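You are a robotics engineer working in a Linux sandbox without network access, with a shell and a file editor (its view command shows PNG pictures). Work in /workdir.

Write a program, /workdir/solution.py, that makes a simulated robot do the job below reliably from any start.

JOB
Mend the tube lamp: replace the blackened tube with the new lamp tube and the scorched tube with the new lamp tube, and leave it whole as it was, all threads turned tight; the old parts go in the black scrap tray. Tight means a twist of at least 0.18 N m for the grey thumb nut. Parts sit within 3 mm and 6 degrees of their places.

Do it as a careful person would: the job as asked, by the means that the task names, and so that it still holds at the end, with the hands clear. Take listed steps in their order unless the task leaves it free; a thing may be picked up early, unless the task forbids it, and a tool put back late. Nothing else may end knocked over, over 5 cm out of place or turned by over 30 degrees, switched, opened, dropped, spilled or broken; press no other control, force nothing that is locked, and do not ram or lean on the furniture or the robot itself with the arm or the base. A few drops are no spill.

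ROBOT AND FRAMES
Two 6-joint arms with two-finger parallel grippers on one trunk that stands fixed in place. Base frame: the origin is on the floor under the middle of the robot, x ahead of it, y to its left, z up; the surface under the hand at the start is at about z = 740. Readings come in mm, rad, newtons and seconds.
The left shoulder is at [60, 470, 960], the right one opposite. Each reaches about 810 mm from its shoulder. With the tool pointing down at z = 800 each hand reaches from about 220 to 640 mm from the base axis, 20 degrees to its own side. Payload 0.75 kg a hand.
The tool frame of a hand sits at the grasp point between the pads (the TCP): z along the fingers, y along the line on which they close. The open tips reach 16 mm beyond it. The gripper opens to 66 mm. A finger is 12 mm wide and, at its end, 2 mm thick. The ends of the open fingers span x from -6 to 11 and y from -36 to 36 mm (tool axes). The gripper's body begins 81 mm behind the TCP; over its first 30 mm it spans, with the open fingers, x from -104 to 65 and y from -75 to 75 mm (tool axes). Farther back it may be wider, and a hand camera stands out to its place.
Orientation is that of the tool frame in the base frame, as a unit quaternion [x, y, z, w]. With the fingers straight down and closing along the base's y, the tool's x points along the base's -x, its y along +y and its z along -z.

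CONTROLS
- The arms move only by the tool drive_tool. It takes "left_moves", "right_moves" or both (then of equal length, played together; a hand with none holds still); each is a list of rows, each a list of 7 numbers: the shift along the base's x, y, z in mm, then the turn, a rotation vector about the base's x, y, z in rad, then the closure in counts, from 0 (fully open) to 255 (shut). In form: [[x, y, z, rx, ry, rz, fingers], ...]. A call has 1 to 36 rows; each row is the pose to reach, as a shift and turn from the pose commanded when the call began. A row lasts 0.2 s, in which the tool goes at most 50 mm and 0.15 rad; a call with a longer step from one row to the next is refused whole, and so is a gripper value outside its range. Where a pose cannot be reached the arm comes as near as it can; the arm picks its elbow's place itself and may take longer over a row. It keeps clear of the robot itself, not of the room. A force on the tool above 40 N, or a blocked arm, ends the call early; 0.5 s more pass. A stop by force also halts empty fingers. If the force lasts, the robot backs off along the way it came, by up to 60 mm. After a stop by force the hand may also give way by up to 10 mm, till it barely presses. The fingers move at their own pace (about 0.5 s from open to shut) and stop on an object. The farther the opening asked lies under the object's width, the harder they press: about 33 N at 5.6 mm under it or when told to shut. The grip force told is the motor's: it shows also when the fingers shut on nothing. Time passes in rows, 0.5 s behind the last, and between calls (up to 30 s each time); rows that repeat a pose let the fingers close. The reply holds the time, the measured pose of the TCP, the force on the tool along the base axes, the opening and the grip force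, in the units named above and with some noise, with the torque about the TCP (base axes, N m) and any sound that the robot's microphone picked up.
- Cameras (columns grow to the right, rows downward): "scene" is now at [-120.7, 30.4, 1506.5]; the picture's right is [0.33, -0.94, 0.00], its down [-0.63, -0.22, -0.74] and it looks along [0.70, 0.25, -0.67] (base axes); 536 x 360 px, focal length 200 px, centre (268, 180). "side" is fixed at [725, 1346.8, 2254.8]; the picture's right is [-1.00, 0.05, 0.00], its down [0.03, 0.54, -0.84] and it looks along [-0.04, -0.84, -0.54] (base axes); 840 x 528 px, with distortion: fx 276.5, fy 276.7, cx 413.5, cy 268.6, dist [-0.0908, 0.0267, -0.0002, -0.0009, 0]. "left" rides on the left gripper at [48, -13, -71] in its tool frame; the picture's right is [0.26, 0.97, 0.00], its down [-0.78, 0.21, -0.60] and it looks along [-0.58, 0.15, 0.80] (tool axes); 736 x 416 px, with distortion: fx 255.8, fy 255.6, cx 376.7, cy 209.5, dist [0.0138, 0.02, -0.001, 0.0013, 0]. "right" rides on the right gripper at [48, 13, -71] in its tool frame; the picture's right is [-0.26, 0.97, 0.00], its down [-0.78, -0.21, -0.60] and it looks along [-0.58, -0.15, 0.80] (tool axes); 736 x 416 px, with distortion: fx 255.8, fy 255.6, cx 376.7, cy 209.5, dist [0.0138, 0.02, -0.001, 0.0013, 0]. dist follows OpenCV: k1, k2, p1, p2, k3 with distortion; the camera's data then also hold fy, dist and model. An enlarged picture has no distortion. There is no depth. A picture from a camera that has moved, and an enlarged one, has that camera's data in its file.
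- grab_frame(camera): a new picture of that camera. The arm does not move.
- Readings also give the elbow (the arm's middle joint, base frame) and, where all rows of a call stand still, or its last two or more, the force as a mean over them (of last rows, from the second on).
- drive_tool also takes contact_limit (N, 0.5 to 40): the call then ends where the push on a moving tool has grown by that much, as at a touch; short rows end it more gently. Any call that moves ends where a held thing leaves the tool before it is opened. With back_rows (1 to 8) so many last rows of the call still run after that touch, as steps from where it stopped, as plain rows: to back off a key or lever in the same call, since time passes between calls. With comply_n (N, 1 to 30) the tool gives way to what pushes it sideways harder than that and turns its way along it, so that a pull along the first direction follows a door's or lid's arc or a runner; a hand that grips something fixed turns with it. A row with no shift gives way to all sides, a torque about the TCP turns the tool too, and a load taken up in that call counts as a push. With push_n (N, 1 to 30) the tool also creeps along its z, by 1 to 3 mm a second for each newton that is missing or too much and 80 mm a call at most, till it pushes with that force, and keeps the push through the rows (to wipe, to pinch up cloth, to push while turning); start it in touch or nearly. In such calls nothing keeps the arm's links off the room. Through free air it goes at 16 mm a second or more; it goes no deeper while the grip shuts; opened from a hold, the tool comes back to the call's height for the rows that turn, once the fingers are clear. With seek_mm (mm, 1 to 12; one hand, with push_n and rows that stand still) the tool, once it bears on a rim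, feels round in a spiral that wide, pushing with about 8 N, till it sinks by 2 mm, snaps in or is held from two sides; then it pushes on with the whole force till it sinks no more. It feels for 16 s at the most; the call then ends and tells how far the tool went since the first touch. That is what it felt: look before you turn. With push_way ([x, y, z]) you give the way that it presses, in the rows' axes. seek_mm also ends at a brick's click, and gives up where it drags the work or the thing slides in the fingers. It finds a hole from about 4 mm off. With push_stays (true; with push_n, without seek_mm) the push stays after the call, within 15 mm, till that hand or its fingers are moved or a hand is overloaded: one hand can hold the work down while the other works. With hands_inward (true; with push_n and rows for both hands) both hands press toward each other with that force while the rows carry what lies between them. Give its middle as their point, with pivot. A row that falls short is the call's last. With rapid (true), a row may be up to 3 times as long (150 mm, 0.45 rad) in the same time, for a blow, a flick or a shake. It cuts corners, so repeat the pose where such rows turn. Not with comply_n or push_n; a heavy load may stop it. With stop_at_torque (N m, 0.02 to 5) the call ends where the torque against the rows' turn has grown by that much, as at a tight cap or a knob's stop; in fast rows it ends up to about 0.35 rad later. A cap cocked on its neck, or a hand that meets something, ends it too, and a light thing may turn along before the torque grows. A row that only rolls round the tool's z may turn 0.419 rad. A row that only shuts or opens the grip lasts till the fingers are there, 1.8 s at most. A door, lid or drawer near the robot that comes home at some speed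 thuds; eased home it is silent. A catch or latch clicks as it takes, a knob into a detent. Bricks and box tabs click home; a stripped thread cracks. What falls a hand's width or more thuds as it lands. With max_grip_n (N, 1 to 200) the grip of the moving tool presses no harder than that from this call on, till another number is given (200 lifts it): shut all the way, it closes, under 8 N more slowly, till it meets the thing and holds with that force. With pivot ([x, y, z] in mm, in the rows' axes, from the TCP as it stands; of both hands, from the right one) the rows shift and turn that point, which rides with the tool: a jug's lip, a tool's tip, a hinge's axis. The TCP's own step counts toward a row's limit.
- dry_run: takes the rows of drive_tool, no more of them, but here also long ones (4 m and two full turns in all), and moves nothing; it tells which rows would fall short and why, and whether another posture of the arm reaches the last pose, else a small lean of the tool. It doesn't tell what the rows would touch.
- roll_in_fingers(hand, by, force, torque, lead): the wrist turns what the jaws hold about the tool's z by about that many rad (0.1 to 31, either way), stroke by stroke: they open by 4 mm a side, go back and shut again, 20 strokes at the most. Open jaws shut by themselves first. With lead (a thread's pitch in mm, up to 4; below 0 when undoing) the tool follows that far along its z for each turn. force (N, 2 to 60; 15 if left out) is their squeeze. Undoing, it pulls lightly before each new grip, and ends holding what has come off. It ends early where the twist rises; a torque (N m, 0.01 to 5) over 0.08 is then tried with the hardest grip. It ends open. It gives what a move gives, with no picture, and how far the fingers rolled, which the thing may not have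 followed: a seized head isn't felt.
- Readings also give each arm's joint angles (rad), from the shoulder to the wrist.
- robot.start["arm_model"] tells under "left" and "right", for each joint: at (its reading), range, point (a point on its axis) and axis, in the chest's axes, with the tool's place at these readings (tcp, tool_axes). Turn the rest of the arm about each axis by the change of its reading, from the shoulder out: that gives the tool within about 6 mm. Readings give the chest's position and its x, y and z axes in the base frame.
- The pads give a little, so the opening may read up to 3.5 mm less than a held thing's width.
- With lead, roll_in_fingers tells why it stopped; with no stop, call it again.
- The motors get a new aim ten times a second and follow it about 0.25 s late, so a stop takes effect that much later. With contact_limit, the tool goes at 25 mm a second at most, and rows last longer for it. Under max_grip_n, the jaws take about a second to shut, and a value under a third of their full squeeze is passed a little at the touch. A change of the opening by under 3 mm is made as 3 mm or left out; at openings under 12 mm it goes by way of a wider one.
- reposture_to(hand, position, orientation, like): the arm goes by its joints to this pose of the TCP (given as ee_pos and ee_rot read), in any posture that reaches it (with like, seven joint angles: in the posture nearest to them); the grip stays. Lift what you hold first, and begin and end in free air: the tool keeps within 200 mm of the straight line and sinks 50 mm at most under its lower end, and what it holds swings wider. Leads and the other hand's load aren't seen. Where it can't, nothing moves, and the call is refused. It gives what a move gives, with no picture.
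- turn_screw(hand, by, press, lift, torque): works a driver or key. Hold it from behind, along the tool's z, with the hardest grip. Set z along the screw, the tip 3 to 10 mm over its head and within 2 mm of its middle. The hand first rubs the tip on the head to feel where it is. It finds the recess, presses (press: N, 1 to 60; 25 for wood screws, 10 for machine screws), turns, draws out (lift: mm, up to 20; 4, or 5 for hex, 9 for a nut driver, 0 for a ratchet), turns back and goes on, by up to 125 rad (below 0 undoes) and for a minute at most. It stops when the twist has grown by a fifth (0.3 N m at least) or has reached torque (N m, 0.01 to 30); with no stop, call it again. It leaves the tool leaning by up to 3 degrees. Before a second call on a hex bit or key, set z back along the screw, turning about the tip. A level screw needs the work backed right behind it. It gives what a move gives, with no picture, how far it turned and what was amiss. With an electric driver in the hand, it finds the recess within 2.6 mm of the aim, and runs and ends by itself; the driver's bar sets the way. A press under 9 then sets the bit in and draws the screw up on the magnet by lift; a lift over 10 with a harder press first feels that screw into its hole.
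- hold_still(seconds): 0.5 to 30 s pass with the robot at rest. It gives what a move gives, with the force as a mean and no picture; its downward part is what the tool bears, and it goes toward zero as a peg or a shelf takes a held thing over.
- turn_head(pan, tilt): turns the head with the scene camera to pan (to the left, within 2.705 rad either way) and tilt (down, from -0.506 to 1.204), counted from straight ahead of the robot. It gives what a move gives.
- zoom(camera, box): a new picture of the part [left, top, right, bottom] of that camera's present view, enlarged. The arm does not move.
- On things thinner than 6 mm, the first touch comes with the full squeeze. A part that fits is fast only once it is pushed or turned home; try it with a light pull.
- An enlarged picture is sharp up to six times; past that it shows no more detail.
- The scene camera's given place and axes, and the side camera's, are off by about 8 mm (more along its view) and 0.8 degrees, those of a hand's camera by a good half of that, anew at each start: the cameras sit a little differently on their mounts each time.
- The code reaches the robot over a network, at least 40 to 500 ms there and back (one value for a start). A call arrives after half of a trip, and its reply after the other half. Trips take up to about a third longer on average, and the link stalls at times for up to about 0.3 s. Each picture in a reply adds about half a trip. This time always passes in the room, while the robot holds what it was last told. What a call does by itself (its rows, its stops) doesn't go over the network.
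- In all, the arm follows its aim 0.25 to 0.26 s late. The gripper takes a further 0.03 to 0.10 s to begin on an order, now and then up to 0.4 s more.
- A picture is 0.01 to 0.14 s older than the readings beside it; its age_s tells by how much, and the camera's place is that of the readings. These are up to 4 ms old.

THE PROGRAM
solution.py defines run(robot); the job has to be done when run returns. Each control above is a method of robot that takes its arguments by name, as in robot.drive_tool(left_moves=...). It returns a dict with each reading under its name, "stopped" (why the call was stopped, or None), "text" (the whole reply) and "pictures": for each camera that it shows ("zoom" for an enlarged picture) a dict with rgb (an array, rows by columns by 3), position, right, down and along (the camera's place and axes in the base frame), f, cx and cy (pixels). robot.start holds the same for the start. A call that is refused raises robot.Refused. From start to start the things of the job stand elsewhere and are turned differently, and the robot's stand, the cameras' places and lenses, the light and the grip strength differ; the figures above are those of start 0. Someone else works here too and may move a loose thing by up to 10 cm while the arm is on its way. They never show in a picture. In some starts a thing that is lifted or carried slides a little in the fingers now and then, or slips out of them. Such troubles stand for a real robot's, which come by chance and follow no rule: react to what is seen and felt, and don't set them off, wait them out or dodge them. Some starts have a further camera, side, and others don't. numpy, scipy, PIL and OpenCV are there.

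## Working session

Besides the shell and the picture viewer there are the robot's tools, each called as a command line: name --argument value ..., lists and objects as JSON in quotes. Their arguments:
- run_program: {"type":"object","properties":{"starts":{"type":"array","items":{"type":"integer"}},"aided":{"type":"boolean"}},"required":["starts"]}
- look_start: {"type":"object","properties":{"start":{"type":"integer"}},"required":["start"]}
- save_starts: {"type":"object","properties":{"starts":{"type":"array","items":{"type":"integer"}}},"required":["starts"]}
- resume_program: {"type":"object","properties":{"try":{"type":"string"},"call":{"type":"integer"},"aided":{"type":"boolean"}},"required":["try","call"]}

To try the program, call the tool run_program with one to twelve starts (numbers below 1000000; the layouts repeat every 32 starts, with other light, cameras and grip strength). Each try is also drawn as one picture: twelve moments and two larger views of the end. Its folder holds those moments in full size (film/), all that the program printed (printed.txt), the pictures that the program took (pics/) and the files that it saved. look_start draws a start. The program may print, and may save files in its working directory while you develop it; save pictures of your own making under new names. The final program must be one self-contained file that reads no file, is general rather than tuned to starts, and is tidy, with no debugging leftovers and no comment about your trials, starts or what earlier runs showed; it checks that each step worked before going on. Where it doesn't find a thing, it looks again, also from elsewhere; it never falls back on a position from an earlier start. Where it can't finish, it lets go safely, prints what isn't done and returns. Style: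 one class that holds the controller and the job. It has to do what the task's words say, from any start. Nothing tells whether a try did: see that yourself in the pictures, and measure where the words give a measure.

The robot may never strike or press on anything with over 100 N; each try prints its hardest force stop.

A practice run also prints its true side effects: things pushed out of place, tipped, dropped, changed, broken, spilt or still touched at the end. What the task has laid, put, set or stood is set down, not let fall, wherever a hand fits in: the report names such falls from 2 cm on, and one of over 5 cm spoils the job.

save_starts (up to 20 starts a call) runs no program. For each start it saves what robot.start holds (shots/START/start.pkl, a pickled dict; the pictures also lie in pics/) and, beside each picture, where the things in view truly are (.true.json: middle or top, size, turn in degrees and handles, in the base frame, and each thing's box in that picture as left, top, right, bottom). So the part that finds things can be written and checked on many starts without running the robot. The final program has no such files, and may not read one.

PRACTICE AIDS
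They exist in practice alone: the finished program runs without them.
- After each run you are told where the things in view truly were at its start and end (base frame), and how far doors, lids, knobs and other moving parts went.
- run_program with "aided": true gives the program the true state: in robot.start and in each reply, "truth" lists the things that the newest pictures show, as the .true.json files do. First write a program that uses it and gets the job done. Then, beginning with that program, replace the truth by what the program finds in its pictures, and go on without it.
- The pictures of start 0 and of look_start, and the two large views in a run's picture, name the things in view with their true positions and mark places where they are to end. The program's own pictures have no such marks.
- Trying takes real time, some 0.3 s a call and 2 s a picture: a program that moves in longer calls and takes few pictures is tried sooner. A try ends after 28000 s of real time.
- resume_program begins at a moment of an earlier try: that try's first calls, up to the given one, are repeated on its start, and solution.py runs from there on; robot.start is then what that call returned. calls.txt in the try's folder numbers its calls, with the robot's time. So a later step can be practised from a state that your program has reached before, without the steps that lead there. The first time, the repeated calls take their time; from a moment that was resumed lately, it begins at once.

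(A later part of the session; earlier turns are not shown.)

```bash
cd /workdir && wc -l src/*.py && cat src/d_ctl.py
```

```text
   249 src/a_geo.py
   269 src/b_vision.py
   171 src/c_models.py
   375 src/d_ctl.py
   244 src/e_find.py
   173 src/f_plan.py
   634 src/g_job.py
  2115 total


# ---------------------------------------------------------------- the controller and the job

OPEN = 66.0
TIGHT, FIRM = 0.24, 0.30
CARRY_LEVEL = 935.0
STANDING = (6, 6, 2.5, 0.5, 0.5, 2)
HANDOVER = shift(370, 0, 1080) @ turn(Y, 10) @ turn(X, -90)
BASE_GRIP = pinch([0, -12, -7], 90, 25)
GLASS_GRIP = turn(Y, 180) @ pinch([0, -65, -6], 90, 20)
DROOP = shift(y=-3) @ turn(X, 3.5)
NUT_GRIP = pinch([0, 0, 3], 0)
LEANS = (0, 10, -10, 20, -20, 30)
NUDGES = np.array([ZERO, ZERO, Y, -Y, X, -X])
TILTS = [angle * axis for axis in (X, Y) for angle in (-16, -6, 6, 16)]

# The ways into the seats: poses, each with a push and with how far above it the plate may come to a halt.
# The reflector goes in by one corner, and is squared by the seat's walls.
HOOD_WAY = [(tipped(0, -0.5, 36), ZERO, 0), (tipped(0, -0.5, 24), ZERO, 5), (tipped(0, -0.5, 14), ZERO, 5),
            (tipped(0, 0, -3), ZERO, 5.5)]
REFLECTOR_WAY = [(tipped(1.2, 1.2, 14, 2.7, 2), ZERO, 0), (tipped(1.2, 1.2, 5, 2.7, 2), ZERO, 2.7),
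                 (tipped(-1.5, 1.2, 5, 2.7, 2), -2.5 * X, 2.7), (tipped(-1, 1.2, 1, 2.7, -0.5), -1.5 * X, 5.5),
                 (tipped(0, -2, 1, 2.7), -3 * Y, 5.5), (tipped(0, -1, -3), -1.5 * Y, 5.5)]


def make_thing(name, shape, box, pose, **handling):
    """level: the height at which its frame rests; floors: where else it may land, over the table; swing: how far
    it may turn unseen; tilts: how it may lie askew; shuns: what it may be mistaken for; cover: how much of it
    a search has to see. handling: grips, width, squeeze, slip (in the fingers) and so on."""
    return Record(**{"name": name, "shape": shape, "box": box, "pose": pose, "level": pose[2, 3], "floors": (),
                     "swing": 60, "tilts": (), "shuns": (), "cover": 0.33, "doubt": STANDING, "mounted": False, "socket": None, **handling})


def resting(thing):
    """Where a thing would be if it stood level on what it last rested on."""
    pose = levelled(thing.pose, thing.shape.centre)
    return shift(z=thing.level - pose[2, 3]) @ pose


def middle_of(thing, pose):
    return apply(pose, np.mean(thing.box, 0))


class Mender:
    def __init__(self, robot):
        self.robot = robot
        self.reading = robot.start
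        self.left, self.right = self.make_arm("left", -1), self.make_arm("right", 1)
        self.arms = [self.left, self.right]
        self.lamp = self.hood = self.reflector = self.stock = self.scrap = None
        self.loose, self.nuts, self.filled = [], [], set(range(len(SOCKETS)))
        self.views = []
        self.replies = ""
        self.tries = 0

    def make_arm(self, name, sign):
        arm = Record(name=name, sign=sign, shoulder=np.array([60.0, -470.0 * sign, 960.0]), opening=OPEN,
                     thing=None, held=None, synced=False, rise=0.0, driven=np.zeros(6, bool),
                     offsets=np.zeros(6), way=np.zeros(6), give=np.zeros(6), bias=np.zeros((2, 6)))
        picture = self.robot.start["pictures"].get(name) or self.robot.grab_frame(camera=name)["pictures"][name]
        camera = shift(*picture["position"])
        camera[:3, :3] = Rotation.from_matrix(np.c_[picture["right"], picture["down"], picture["along"]]).as_matrix()
        arm.camera = inverse(self.read_pose(arm)) @ camera
        arm.command = self.joints(arm)
        return arm

    # ---- readings

    def call(self, control, **arguments):
        try:
            self.reading = getattr(self.robot, control)(**arguments)
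        except self.robot.Refused as refusal:
            raise InterruptedError(f"the robot refused {control} ({refusal})") from refusal
        self.replies += self.reading["text"]
        return self.reading

    def read_pose(self, arm):
        pose = shift(*self.reading[arm.name + "_ee_pos"])
        pose[:3, :3] = Rotation.from_quat(self.reading[arm.name + "_ee_rot"]).as_matrix()
        return pose

    def joints(self, arm):
        """The joints' readings, made finer with the TCP's."""
        q = np.array(self.reading[arm.name + "_joint angles"])[JOINTS]
        slope = jacobian(arm, q)[:3]
        rest = self.reading[arm.name + "_ee_pos"] - forward(arm, q)[:3, 3]
        return q + slope.T @ np.linalg.solve(slope @ slope.T + 4e4 * np.eye(3), rest)

    def width(self, arm):
        return self.reading[arm.name + "_gripper_width"]

    def tool(self, arm):
        """The tool's true pose, as far as the joints' offsets are known."""
        return forward(arm, self.joints(arm) + arm.offsets)

    def margin(self, arm, poses):
        """How far the arm stays from its limits (rad, or 100 mm of its reach) at a pose or at each of a stack."""
        q = solve(arm, poses) - arm.offsets
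        wrist = np.linalg.norm(poses[..., :3, 3] - WRIST * poses[..., :3, 2] - arm.shoulder, axis=-1)
        return np.minimum(np.minimum(q - JOINT_LOW, JOINT_HIGH - q).min(-1), (REACH - wrist) / 100)

    def lifted_margin(self, arm, poses, lift=50):
        return np.minimum(self.margin(arm, poses), self.margin(arm, shift(z=lift) @ poses))

    # ---- motion

    def lag(self, arm, q, way):
        """How far each joint comes to rest from its command after moving the given way."""
        load = gravity(q)
        sag = [0.0005, 0.001, 0.007, 0, 0.0005, 0] + load * [0, 0.048, 0, 0, 0.015, 0]
        friction = [0.0025, 0.002, 0.004, 0.0025, 0.004, 0.0035] + abs(load) * [0, 0.03, 0.011, 0, 0, 0]
        return sag - way * friction + (arm.bias[0] * (1 - way) + arm.bias[1] * (1 + way)) / 2

    def commands(self, arm, path, force=(0, 0, 0)):
        """Joint commands that lead the joints along a path in spite of sag and friction, and end with a push."""
        anchor = self.joints(arm)
        lag = anchor - arm.command + arm.give
        give = jacobian(arm, path[-1])[:3].T @ force / 1000 / STIFFNESS
        arm.driven = np.zeros(6, bool)
        result = []
        for q, share in zip(path, ease(len(path))):
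            moved = abs(q - anchor) > 0.0012
            arm.way = np.where(moved, np.sign(q - anchor), arm.way)
            arm.driven |= moved
            lag = np.where(moved, self.lag(arm, q, arm.way), lag)
            anchor = np.where(moved, q, anchor)
            result.append(q - lag + arm.give + share * (give - arm.give))
        arm.give = give
        return result

    def send(self, arm, commands, openings=None, **options):
        """Play joint commands and openings as rows, in as many calls as that takes."""
        rows, last, swing = [], arm.command, 0.42 if options.get("rapid") else 0.14
        for q, opening in zip(commands, openings or [arm.opening] * len(commands)):
            step = difference(forward(arm, q), forward(arm, last))
            parts = int(max(norm(step[:3]) / 45, norm(step[3:]) / swing)) + 1
            rows += [(last + (q - last) * (k + 1) / parts, opening) for k in range(parts)]
            last = q
        while rows:
            origin, moves, spin = forward(arm, arm.command), [], np.zeros(3)
            for q, opening in rows[:36]:
                step = difference(forward(arm, q), origin)
                if norm(step[3:]) > 1 and step[3:] @ spin < 0:
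                    step[3:] -= 2 * np.pi * unit(step[3:])
                if moves and norm(step[3:] - spin) > 1.06 * swing:
                    break
                spin = step[3:]
                moves.append([*map(float, step), float(np.clip(255 * (1 - opening / OPEN), 0, 255))])
            reply = self.call("drive_tool", **{arm.name + "_moves": moves}, **options)
            (arm.command, arm.opening), rows = rows[len(moves) - 1], rows[len(moves):]
            stopped = self.arms if reply["stopped"] else [arm] * ("out of reach" in reply["text"])
            for each in stopped:
                each.command, each.give, each.synced = self.joints(each), np.zeros(6), False
            self.check_hold(arm)
            if stopped:
                raise InterruptedError(f"the {arm.name} arm was stopped")

    def check_path(self, arm, path):
        """Raise InterruptedError if a joint path would bring the hand up against the other one."""
        gaps = hand_gaps([forward(arm, q + arm.offsets) for q in path], [self.tool(self.arms[arm is self.left])])
        if gaps.min() < 35: print("      gap", gaps.min().round())  #D
        if gaps.min() < min(14, gaps[0] - 3):
            raise InterruptedError("the hands are in each other's way")

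    def check_hold(self, arm):
        """Raise InterruptedError if what the hand carried has left it."""
        thing = arm.thing
        if thing and self.width(arm) < thing.width - 5:
            thing.pose, arm.thing = self.tool(arm) @ arm.held, None
            raise InterruptedError(f"the {thing.name} slipped out of the fingers")

    def route(self, arm, start, goal, speed, spin):
        """Joint angles along a straight line, with the wrist turning the way that its limits allow."""
        q0, q1 = start + arm.offsets, solve(arm, goal)
        origin = forward(arm, q0)[:3, 3]
        count = int(np.ceil(5 * max(norm(goal[:3, 3] - origin) / speed, abs(q1 - q0)[[0, 3, 5]].max() / spin,
                                    norm(difference(goal, forward(arm, q0))[3:]) / spin))) + 2
        path = []
        for share in ease(count):
            q = q0 + share * (q1 - q0)
            pose = forward(arm, q)
            pose[:3, 3] = origin + share * (goal[:3, 3] - origin)
            q += (solve(arm, pose) - q + np.pi) % (2 * np.pi) - np.pi
            path.append(np.clip(q - arm.offsets, -JOINT_END, JOINT_END))
        return path

    def move(self, arm, *goals, speed=140, spin=0.45, free=True, force=(0, 0, 0), **options):
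        path = [self.joints(arm)]
        for goal in goals:
            path += self.route(arm, path[-1], goal, speed, spin)
        self.check_path(arm, path)
        self.send(arm, self.commands(arm, path[1:], force), **options)
        self.note(arm, path[-1], free)  #D
        if free:
            error = np.clip(self.joints(arm) - path[-1], -0.012, 0.012)
            for k, way in enumerate(SIDES):
                arm.bias[k] += 0.15 * error * (arm.driven & (arm.way == way))

    def settle(self, arm, goal, within):
        """Move till the hand rests at a goal. The joints stick and slip, so each further try is content with less."""
        for slack in 1 + 0.6 * np.arange(6):
            error = difference(goal, self.tool(arm)) / slack
            if norm(error[:3]) < within and norm(error[3:]) < 0.012:
                break
            self.move(arm, goal, speed=30)

    def jump(self, arm, goal):
        """Go by the joints through free air; this also makes the command known."""
        q = solve(arm, goal) - arm.offsets
        command = self.commands(arm, [q])[0]
        pose = forward(arm, command)
        self.call("reposture_to", hand=arm.name, position=pose[:3, 3].tolist(),
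                  orientation=Rotation.from_matrix(pose[:3, :3]).as_quat().tolist(),
                  like=np.insert(command, 2, 0).tolist())
        arm.command, arm.synced = command, True
        self.note(arm, q, "jump")  #D
        self.check_hold(arm)

    def travel(self, arm, goal):
        """Go to a goal by way of a level that clears everything on the table."""
        here = self.tool(arm)
        raised = [within_reach(arm, shift(z=max(CARRY_LEVEL - pose[2, 3], 0)) @ pose) for pose in (here, goal)]
        if not arm.synced:
            self.move(arm, raised[0])
            self.jump(arm, self.tool(arm))
        elif norm(goal[:2, 3] - here[:2, 3]) < 25 and norm(difference(goal, here)[3:]) < 0.3:
            raised = []
        self.move(arm, *[pose for pose in raised if pose[2, 3] < CARRY_LEVEL + 1], within_reach(arm, goal))

    def play(self, arm, *parts, **options):
        """One call made of joint paths, of poses to go to slowly and of openings for the fingers."""
        path, openings, opening = [self.joints(arm)], [], arm.opening
        for part in parts:
            if np.isscalar(part):
                part, opening = path[-1:] * 2, part
            elif isinstance(part, np.ndarray):
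                part = self.route(arm, path[-1], part, 40, 0.45)
            path += part
            openings += [opening] * len(part)
        self.send(arm, self.commands(arm, path[1:]), openings, **options)

    def press(self, arm, force):
        """Make the hand push with a force on what it touches, whatever it pushed with before."""
        q = self.joints(arm)
        slope = jacobian(arm, q)
        arm.way = np.clip(np.linalg.solve(slope, np.r_[unit(force), 0, 0, 0]) / 0.0003, -1, 1)
        arm.give = slope[:3].T @ force / 1000 / STIFFNESS
        goal = q - self.lag(arm, q, arm.way) + arm.give
        self.send(arm, [arm.command + share * (goal - arm.command) for share in ease(4)])

    def relax(self, arm):
        self.press(arm, np.zeros(3))

    def shove(self, arm, goal, beyond, force):
        """One brisk push: the hand is sent beyond a goal for a moment, and ends pushing there with a force."""
        far, near = (solve(arm, pose) - arm.offsets for pose in (shift(*beyond) @ goal, goal))
        command = self.commands(arm, [far], force)[0]
        self.send(arm, [command] + [command + near - far] * 2)

    def twist(self, arm):
        """The torque, in N m, that holds the wrist back from where it was told to roll."""
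        q = self.joints(arm)
        return (STIFFNESS * arm.way * (arm.command + self.lag(arm, q, arm.way) - q))[5]

    def grip(self, arm, opening, force=None):
        options = {} if force is None else {"max_grip_n": force}
        self.send(arm, [arm.command] * 2, [opening] * 2, **options)
        return self.width(arm)

    def park(self, arm):
        self.travel(arm, hand([290, -560 * arm.sign, 1060], 0))

    # ---- seeing

    def look(self, arm, masked=True):
        picture = self.robot.grab_frame(camera=arm.name)["pictures"][arm.name]
        tool = self.tool(arm)
        view = make_view(picture, tool @ arm.camera)
        view.arm, view.q, view.tool, view.width = arm, self.joints(arm), tool, self.width(arm)
        view.picture = picture  #D
        if masked:
            self.mask_fingers(view)
        return view

    def mask_fingers(self, view):
        for hull in finger_hulls(view.width):
            block(view, apply(view.tool, hull))

    def calibrate_camera(self, arm, views, narrow):
        """Find how the camera sits on the hand from the edges of the open fingers.

        A view of them half shut tells the true fit from those that follow a wrong edge."""
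        def refit(start):
            return track(views, shape, shift(), (6, 6, 6, 0.5, 0.5, 0.5), (8, 5, 3), start)

        def worth(fit):
            return fit.score + 3 * track([narrow], half_shut, fit.pose, (0.2, 0.2, 0.2, 0.05, 0.05, 0.05), (3,)).score

        shape, half_shut = finger_model(views[0].width), finger_model(narrow.width)
        for view in (*views, narrow):
            view.pose = arm.camera
        sight = unit(PAD - arm.camera[:3, 3])
        fit = max((refit(locate(view, fingers, shift(*depth * sight), (3, 3, 3, 0.6, 0.6, 0.6), 35).pose)
                   for view, fingers in ((views[0], shape), (views[-1], shape), (narrow, half_shut))
                   for depth in range(-16, 17, 8)), key=worth)
        fit = max((refit(fit.pose @ shift(0, y, z)) for y in (-2, 0, 2) for z in (-4, 0, 4)), key=worth)
        print(arm.name, "camera", (inverse(fit.pose) @ arm.camera)[:3, 3], round(fit.share, 2), round((worth(fit) - fit.score) / 3))  #D
        arm.camera = inverse(fit.pose) @ arm.camera
        for view in views:
            view.pose = view.tool @ arm.camera
            self.mask_fingers(view)

    def calibrate_joints(self, fixes):
        """Fit the joints' offsets and the lamp's place to sightings of the lamp."""
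        def residuals(x):
            lamp, offsets = on_table(*x[12:]), {"left": x[:6], "right": x[6:12]}
            rows = [x[:12] / 0.06]
            for arm, q, relative in fixes:
                error = difference(lamp @ shift(z=FLANGE), forward(arm, q + offsets[arm.name]) @ relative @ shift(z=FLANGE))
                rows.append(np.r_[error[:3] / 1.5, error[3:] / 0.005])
            return np.concatenate(rows)
        start = np.r_[self.left.offsets, self.right.offsets, self.lamp.pose[:2, 3], yaw_of(self.lamp.pose)]
        x = least_squares(residuals, least_squares(residuals, start, loss="soft_l1").x, loss="cauchy", f_scale=2).x
        self.left.offsets, self.right.offsets, self.lamp.pose = x[:6], x[6:12], on_table(*x[12:])

    def viewpoints(self, arm, target, count, distances, floor):
        """Well spread tool poses from which the camera sees a point from above, clear of the fingers."""
        random = np.random.default_rng(0)
        sight = unit(np.array([-0.3, -0.13 * arm.sign, 0.93]))
        across = unit(np.cross(target - arm.shoulder, Z))
        poses = []
        for lean in (20, 35, 50, 65):
            for _ in range(600):
                pose = (turn(across, random.uniform(-10, lean)) @ turn(np.cross(across, Z), random.uniform(-15, 15))
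                        @ hand([0, 0, 0], random.uniform(-160, 160)))
                line_of_sight = pose[:3, :3] @ sight
                pose[:3, 3] = target - random.uniform(*distances) * line_of_sight - apply(pose, arm.camera[:3, 3])
                if line_of_sight[2] < -0.55 and pose[2, 3] > floor and pose[0, 3] > 200 and self.margin(arm, pose) > 0.08:
                    poses.append(pose)
            if len(poses) > 80:
                break
        if not poses:
            return []
        angles = np.array([solve(arm, pose) for pose in poses]) * [2, 2, 1.5, 1, 1, 0.5]
        chosen = [int(np.linalg.norm(angles - angles.mean(0), axis=1).argmin())]
        while len(chosen) < min(count, len(poses)):
            chosen.append(int(np.linalg.norm(angles[:, None] - angles[chosen], axis=2).min(1).argmax()))
        return [poses[k] for k in sorted(chosen, key=lambda k: angles[k, 5])]

    def aimed(self, arm, target, distance):
        """A tool pose from which the camera sees a point between the fingers, from as high above as it can."""
        sight = unit(np.array([-0.36, -0.13 * arm.sign, 0.92]))
        outward = np.degrees(np.arctan2(*(target - arm.shoulder)[1::-1]))
        for lean in range(-20, 60, 5):
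            pose = hand([0, 0, 0], outward, lean)
            pose[:3, 3] = target - apply(pose, arm.camera[:3, 3] + distance * sight)
            if self.margin(arm, pose) > 0.1:
                return pose
        return None

    def overlook(self, arm, targets):
        """Views of the table round some points, with which the hand's camera is also calibrated."""
        poses = [self.aimed(arm, np.array([*target, TABLE + 50]), 460) for target in targets]
        views = []
        for pose in poses:
            if pose is not None and pose[2, 3] > 980:
                self.jump(arm, pose)
                views.append(self.look(arm, masked=False))
        self.grip(arm, 20)
        narrow = self.look(arm, masked=False)
        self.grip(arm, OPEN)
        self.park(arm)
        self.calibrate_camera(arm, views, narrow)
        return views
```

```bash
cd /workdir && cat src/e_find.py
```

```text
    # ---- finding things

    def best_fit(self, views, shape, low, high, yaws, cell=4.0, floor=TABLE, doubt=(10, 10, 6, 2, 2, 4), swing=False):
        """All fits of a model that stands somewhere in a region, the best first."""
        fits = []
        for view in views:
            for guess in search(view, shape, low, high, yaws, cell, 2 if len(views) > 1 else 5, floor):
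                fits.append(locate(view, shape, guess, doubt, 10, swing))
                fits[-1].view = view
        return sorted(fits, key=lambda fit: -fit.score)

    def survey(self):
        """Look over the table, find the lamp and calibrate both arms on it."""
        for arm in self.arms:
            self.jump(arm, hand([290, -560 * arm.sign, 1060], 0))
        for arm, targets in ((self.left, [(420, 720), (600, 620), (420, 500), (600, 380), (430, 300), (440, 150), (430, 0)]),
                             (self.right, [(420, -450), (600, -300), (420, -200), (620, -60), (430, -40), (440, 120)])):
            self.views += self.overlook(arm, targets)
        shape, doubt = closed_lamp(), (20, 20, 20, 4, 4, 4)
        fits = self.best_fit(self.views[3:7] + self.views[-4:], shape, (280, -200), (620, 480), np.arange(-170, -9, 4.0),
                             doubt=doubt, swing=True)
        if fits[0].share < 0.65:
            raise RuntimeError("the lamp is not to be seen")
        self.lamp = make_thing("lamp", shape, LAMP_BOX, on_table(*fits[0].pose[:2, 3], yaw_of(fits[0].pose)))
        fixes = [(fit.view.arm, fit.view.q, inverse(fit.view.tool) @ fit.pose) for fit in fits
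                 if fit.share > 0.65 and fit.score > 0.5 * fits[0].score and norm(fit.pose[:3, 3] - fits[0].pose[:3, 3]) < 120]
        for arm in self.arms:
            self.calibrate_joints(fixes)
            for pose in self.viewpoints(arm, apply(self.lamp.pose, [0, 20, FLANGE]), 7, (170, 300), 930):
                self.jump(arm, pose)
                view = self.look(arm)
                self.views.append(view)
                fit = locate(view, shape, self.lamp.pose, doubt, 45, True)
                if fit.share > 0.65 and fit.support > 60:
                    fixes.append((arm, view.q, inverse(view.tool) @ fit.pose))
                    self.calibrate_joints(fixes)
            self.park(arm)
        print(np.degrees(self.left.offsets), np.degrees(self.right.offsets), self.lamp.pose[:2, 3], yaw_of(self.lamp.pose), len(fixes))  #D
        for view in self.views:
            view.tool = forward(view.arm, view.q + view.arm.offsets)
            view.pose = view.tool @ view.arm.camera

    def map_table(self):
        """Find the trays, the table's edges and whatever else stands on it."""
        own = [[view for view in self.views if view.arm is arm] for arm in self.arms]
        trays = []
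        for name, shape, views, low, high in (("tube tray", stock_model(), own[0][:5], (280, 200), (640, 780)),
                                              ("scrap tray", scrap_model(), own[1][:5], (280, -580), (660, -20))):
            fit = self.best_fit(views, shape, low, high, np.arange(-180, 0, 5.0))[0]
            if fit.share < 0.7:
                raise RuntimeError(f"the {name} is not to be seen")
            trays.append(make_thing(name, shape, TRAY_BOX, on_table(*fit.pose[:2, 3], yaw_of(fit.pose))))
        self.stock, self.scrap = trays
        self.scrap.cover = 0.5
        likeness = np.concatenate([wood_likeness(views, self.lamp.pose) for views in own])
        votes, looks = (likeness > 0.55).sum(0), np.isfinite(likeness).sum(0)
        wood = (votes > 0) & (votes >= 0.5 * looks) | (looks == 0) & footprint(self.lamp.pose, LAMP_BOX, 70)
        wood |= footprint(self.lamp.pose, LAMP_BOX, 12)
        rows = np.flatnonzero(wood[:, 30:80].mean(1) > 0.7)
        top = np.zeros_like(wood)
        top[rows[0]:rows[-1] + 1, np.flatnonzero(wood[rows].mean(0) > 0.5)[0]:] = True
        clutter = top & ~wood & (MAP_POINTS[..., 0] > 500)
        for tray in trays:
            clutter &= ~footprint(tray.pose, TRAY_BOX, 25)
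        self.from_edge = depths(top)
        self.from_clutter = depths(cv2.morphologyEx(clutter.astype(np.uint8), cv2.MORPH_OPEN, np.ones((9, 9))) == 0)
        self.views = []

    def look_past(self, arm):
        """A view in which what the hand carries is blanked out."""
        view = self.look(arm)
        if arm.thing:
            block(view, apply(view.tool @ arm.held, corners(*np.array(arm.thing.box) + [[-2], [2]])))
        return view

    def is_apart(self, thing, pose):
        """Whether a place is not that of another thing of the same kind, be it loose or in the lamp."""
        others = [(other.box, other.pose) for other in self.loose if other is not thing]
        others += [(TUBE_BOX, self.lamp.pose @ SOCKETS[k]) for k in self.filled]
        others += [(NUT_BOX, self.stud(nut.arm, nut.side)) for nut in self.nuts if nut.mounted]
        return all(norm(middle_of(thing, pose) - middle_of(thing, other)) > 17 for box, other in others if box == thing.box)

    def in_place(self, view, thing, reach):
        """The best fit of a thing where it was last known to be."""
        level = resting(thing)
        guesses = [level] + [thing.pose] * bool(thing.pose[2, 2] < 0.9993 or abs(thing.pose - level)[2, 3] > 6)
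        return max((locate(view, thing.shape, guess, thing.doubt, reach) for guess in guesses), key=lambda fit: fit.score)

    def fix(self, arm, thing, reach=25):
        """Correct a thing's place from where the hand is now; tell whether it is seen there.

        A poor fit is also tried farther along the thing's edges, in case it was moved."""
        view, level = self.look_past(arm), resting(thing)
        fit = self.in_place(view, thing, reach)
        if fit.share < 0.9:
            fit = self.askew(view, thing, fit, level)
        if fit.share < 0.85:
            for step in np.concatenate([np.outer((-75, -50, -25, 25, 50, 75), axis) for axis in (X, Y)]):
                rival = locate(view, thing.shape, level @ shift(*step), thing.doubt, 25)
                if rival.share > max(fit.share + 0.05, 0.75) and rival.score > fit.score + 3 and self.is_apart(thing, rival.pose):
                    fit = rival
        self.debug("fix " + thing.name, view, thing.shape, fit, thing.pose)  #D
        if not self.believe(thing, fit):
            return False
        arm.rise = np.clip((apply(fit.pose, thing.shape.centre) - apply(level, thing.shape.centre))[2], -5, 5)
        return True

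    def refine(self, arm, thing, reach, doubt):
        """Like fix, for a thing that this hand has just seen from nearby."""
        view = self.look_past(arm)
        fit = locate(view, thing.shape, shift(z=arm.rise) @ resting(thing), doubt, reach)
        self.debug("refine " + thing.name, view, thing.shape, fit, thing.pose)  #D
        return self.believe(thing, fit)

    def believe(self, thing, fit):
        """Take a fit for the thing's place if it is a good one; tell whether it is."""
        seen = fit.share > 0.55 and fit.support > 8 and fit.spread[:2].max() < 3.6 and self.is_apart(thing, fit.pose)
        if seen:
            thing.pose = fit.pose
        return seen

    def askew(self, view, thing, fit, near):
        """The fit, or a clearly better one of the thing lying tilted near a pose."""
        rivals = [locate(view, thing.shape, near @ about(thing.shape.centre, rotation(np.radians(tilt))), (8, 8, 8, 4, 4, 4), 25)
                  for tilt in thing.tilts]
        return max([fit] + [rival for rival in rivals if rival.score > fit.score + 4], key=lambda fit: fit.score)

    def find(self, arm, thing):
        """Search for a thing round its last known place, from above and from other sides; wider after each mishap."""
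        size, reach = norm(np.subtract(*thing.box)[:2]), 150 + 40 * self.tries
        middle = facing(arm, shift(*middle_of(thing, resting(thing))))
        yaws = yaw_of(thing.pose) + np.arange(-thing.swing, thing.swing + 1, 5.0)
        levels = [thing.level] + [TABLE + floor for floor in thing.floors if abs(TABLE + floor - thing.level) > 6]
        beside = [side * arm.sign * Y for side in (230, 170, -230, -170)]
        for offset in beside if arm.thing else reach * np.array([ZERO, 0.85 * Y, -0.85 * Y, -0.6 * X, 0.6 * X]):
            pose = self.aimed(arm, apply(middle, offset), 110 + reach + 0.4 * size)
            if pose is None or pose[2, 3] < CARRY_LEVEL - 30:
                continue
            self.travel(arm, pose)
            if not arm.thing and arm.opening < OPEN:
                self.grip(arm, OPEN)
            view = self.look_past(arm)
            for other in thing.shuns:
                block(view, apply(other.pose, corners(*other.box)))
            fits = [fit for level in levels
                    for fit in self.best_fit([view], thing.shape, thing.pose[:2, 3] - reach, thing.pose[:2, 3] + reach,
                                             yaws, 1 + size / 120, level, (10, 10, 3, 2, 2, 4))]
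            fits.append(self.in_place(view, thing, 12))
            fits[-1].score += 8 * (fits[-1].share > 0.85)
            fits = sorted((fit for fit in fits if self.is_apart(thing, fit.pose)), key=lambda fit: -fit.score)
            fits += [self.askew(view, thing, fit, fit.pose) for fit in fits[:3] if fits[0].share < 0.9]
            fit = max((fit for fit in fits if fit.cover > thing.cover and fit.spread[:2].max() < 3.6 and self.is_apart(thing, fit.pose)),
                      key=lambda fit: fit.score, default=None)
            if fit: self.debug("find " + thing.name, view, thing.shape, fit, thing.pose)  #D
            if fit and fit.share > 0.72 and fit.support > 8:
                thing.pose, level = fit.pose, levelled(fit.pose, thing.shape.centre)[2, 3]
                if thing.floors and abs(level - thing.level) > 5:
                    thing.level = level
                return
        raise InterruptedError(f"the {thing.name} is not to be seen")

    def fix_held(self, arm):
        """Measure how the thing lies in the fingers. A larger slip is believed only where it fits clearly better."""
        view, thing = self.look(arm), arm.thing
        guess = view.tool @ between_pads(arm.held)
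        fit = locate(view, thing.shape, guess, np.minimum(thing.slip, (2, 2, 1, 0.6, 0.6, 0.6)), 10)
        slipped = max((locate(view, thing.shape, view.tool @ about(PAD, turn(Y, tilt)) @ between_pads(arm.held), thing.slip, 25)
                       for tilt in (0, -6, 6)), key=lambda fit: fit.score)
        if slipped.score > fit.score + 1: print(f"      loose {slipped.score:.1f} {slipped.share:.2f} tight {fit.score:.1f} {fit.share:.2f}")  #D
        if slipped.score > fit.score + 4:
            fit = slipped
        self.debug("held " + thing.name, view, thing.shape, fit, guess)  #D
        if fit.share > 0.5:
            arm.held = inverse(view.tool) @ fit.pose

    # ---- taking and leaving things

    def hover(self, arm, thing, relative, opening=None):
        """Bring the hand to a pose that is tied to a thing, and see the thing from there."""
        for _ in range(3):
            self.travel(arm, thing.pose @ relative)
            if opening is not None and opening != arm.opening:
                self.grip(arm, opening)
            expected = thing.pose
            if not self.fix(arm, thing):
                self.find(arm, thing)
            elif norm(difference(thing.pose @ relative, expected @ relative)[:3]) < 15:
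                return
        raise InterruptedError(f"the {thing.name} is not where it seemed to be")

    def close_in(self, arm, thing, grip, opening, back=70):
        """Put the open fingers round a grip on a thing, looking on the way down."""
        self.hover(arm, thing, grip @ shift(z=-back), opening)
        if self.margin(arm, thing.pose @ grip) < -0.05:
            raise InterruptedError(f"the {thing.name} is out of this grip's reach")
        for heights, speed in (((22,), 70), ((6, 0), 40)):
            expected = thing.pose @ grip
            self.move(arm, *[shift(z=height) @ expected for height in heights], speed=speed)
            if not self.fix(arm, thing, 15) or norm(difference(thing.pose @ grip, expected)[:3]) > 9:
                raise InterruptedError(f"the {thing.name} has gone from its place")
        self.settle(arm, thing.pose @ grip, 1.0)
        self.show(arm, "closed in", thing.pose @ grip)  #D
        miss = difference(thing.pose @ grip, self.tool(arm))
        if norm(miss[:2]) > 4 or not -4 < miss[2] < 5:
            raise InterruptedError(f"the fingers don't get round the {thing.name}")

    def grasp(self, arm, thing):
        if abs(self.grip(arm, 0, thing.squeeze) - thing.width) > 3.5:
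            raise InterruptedError(f"the fingers missed the {thing.name}")
        arm.thing, arm.held = thing, between_pads(inverse(self.tool(arm)) @ thing.pose)
        self.show(arm, "grasped " + thing.name, thing.pose)  #D

    def pick(self, arm, thing, grip):
        """Lift a thing that lies free."""
        self.close_in(arm, thing, grip, min(thing.width + 20, 44))
        self.grasp(arm, thing)
        self.move(arm, shift(z=45) @ self.tool(arm), speed=50)
        self.fix_held(arm)

    def let_go(self, arm, room=16):
        """Stop pushing and open the fingers by so much."""
        self.relax(arm)
        if arm.thing:
            arm.thing.pose, arm.thing = self.tool(arm) @ arm.held, None
        self.grip(arm, min(self.width(arm) + room, OPEN))

    def put_down(self, arm, place, room=16):
        """Carry the thing to a place, lower it until it rests there and leave it."""
        thing = arm.thing
        self.travel(arm, shift(z=35) @ place @ inverse(arm.held))
        self.fix_held(arm)
        goal = place @ inverse(arm.held)
        self.move(arm, shift(z=7) @ goal, speed=50)
        thing.level = place[2, 3]
        for depth in range(1, 17, 3):
            self.move(arm, shift(z=-depth) @ goal, speed=15, free=False)
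            self.show(arm, f"down {depth}", goal)  #D
            if self.tool(arm)[2, 3] > goal[2, 3] - depth + 2.5:
                break
        else:
            raise InterruptedError(f"the {thing.name} finds nothing to rest on")
        self.let_go(arm, room)
        self.move(arm, shift(z=45) @ self.tool(arm), speed=60)
```

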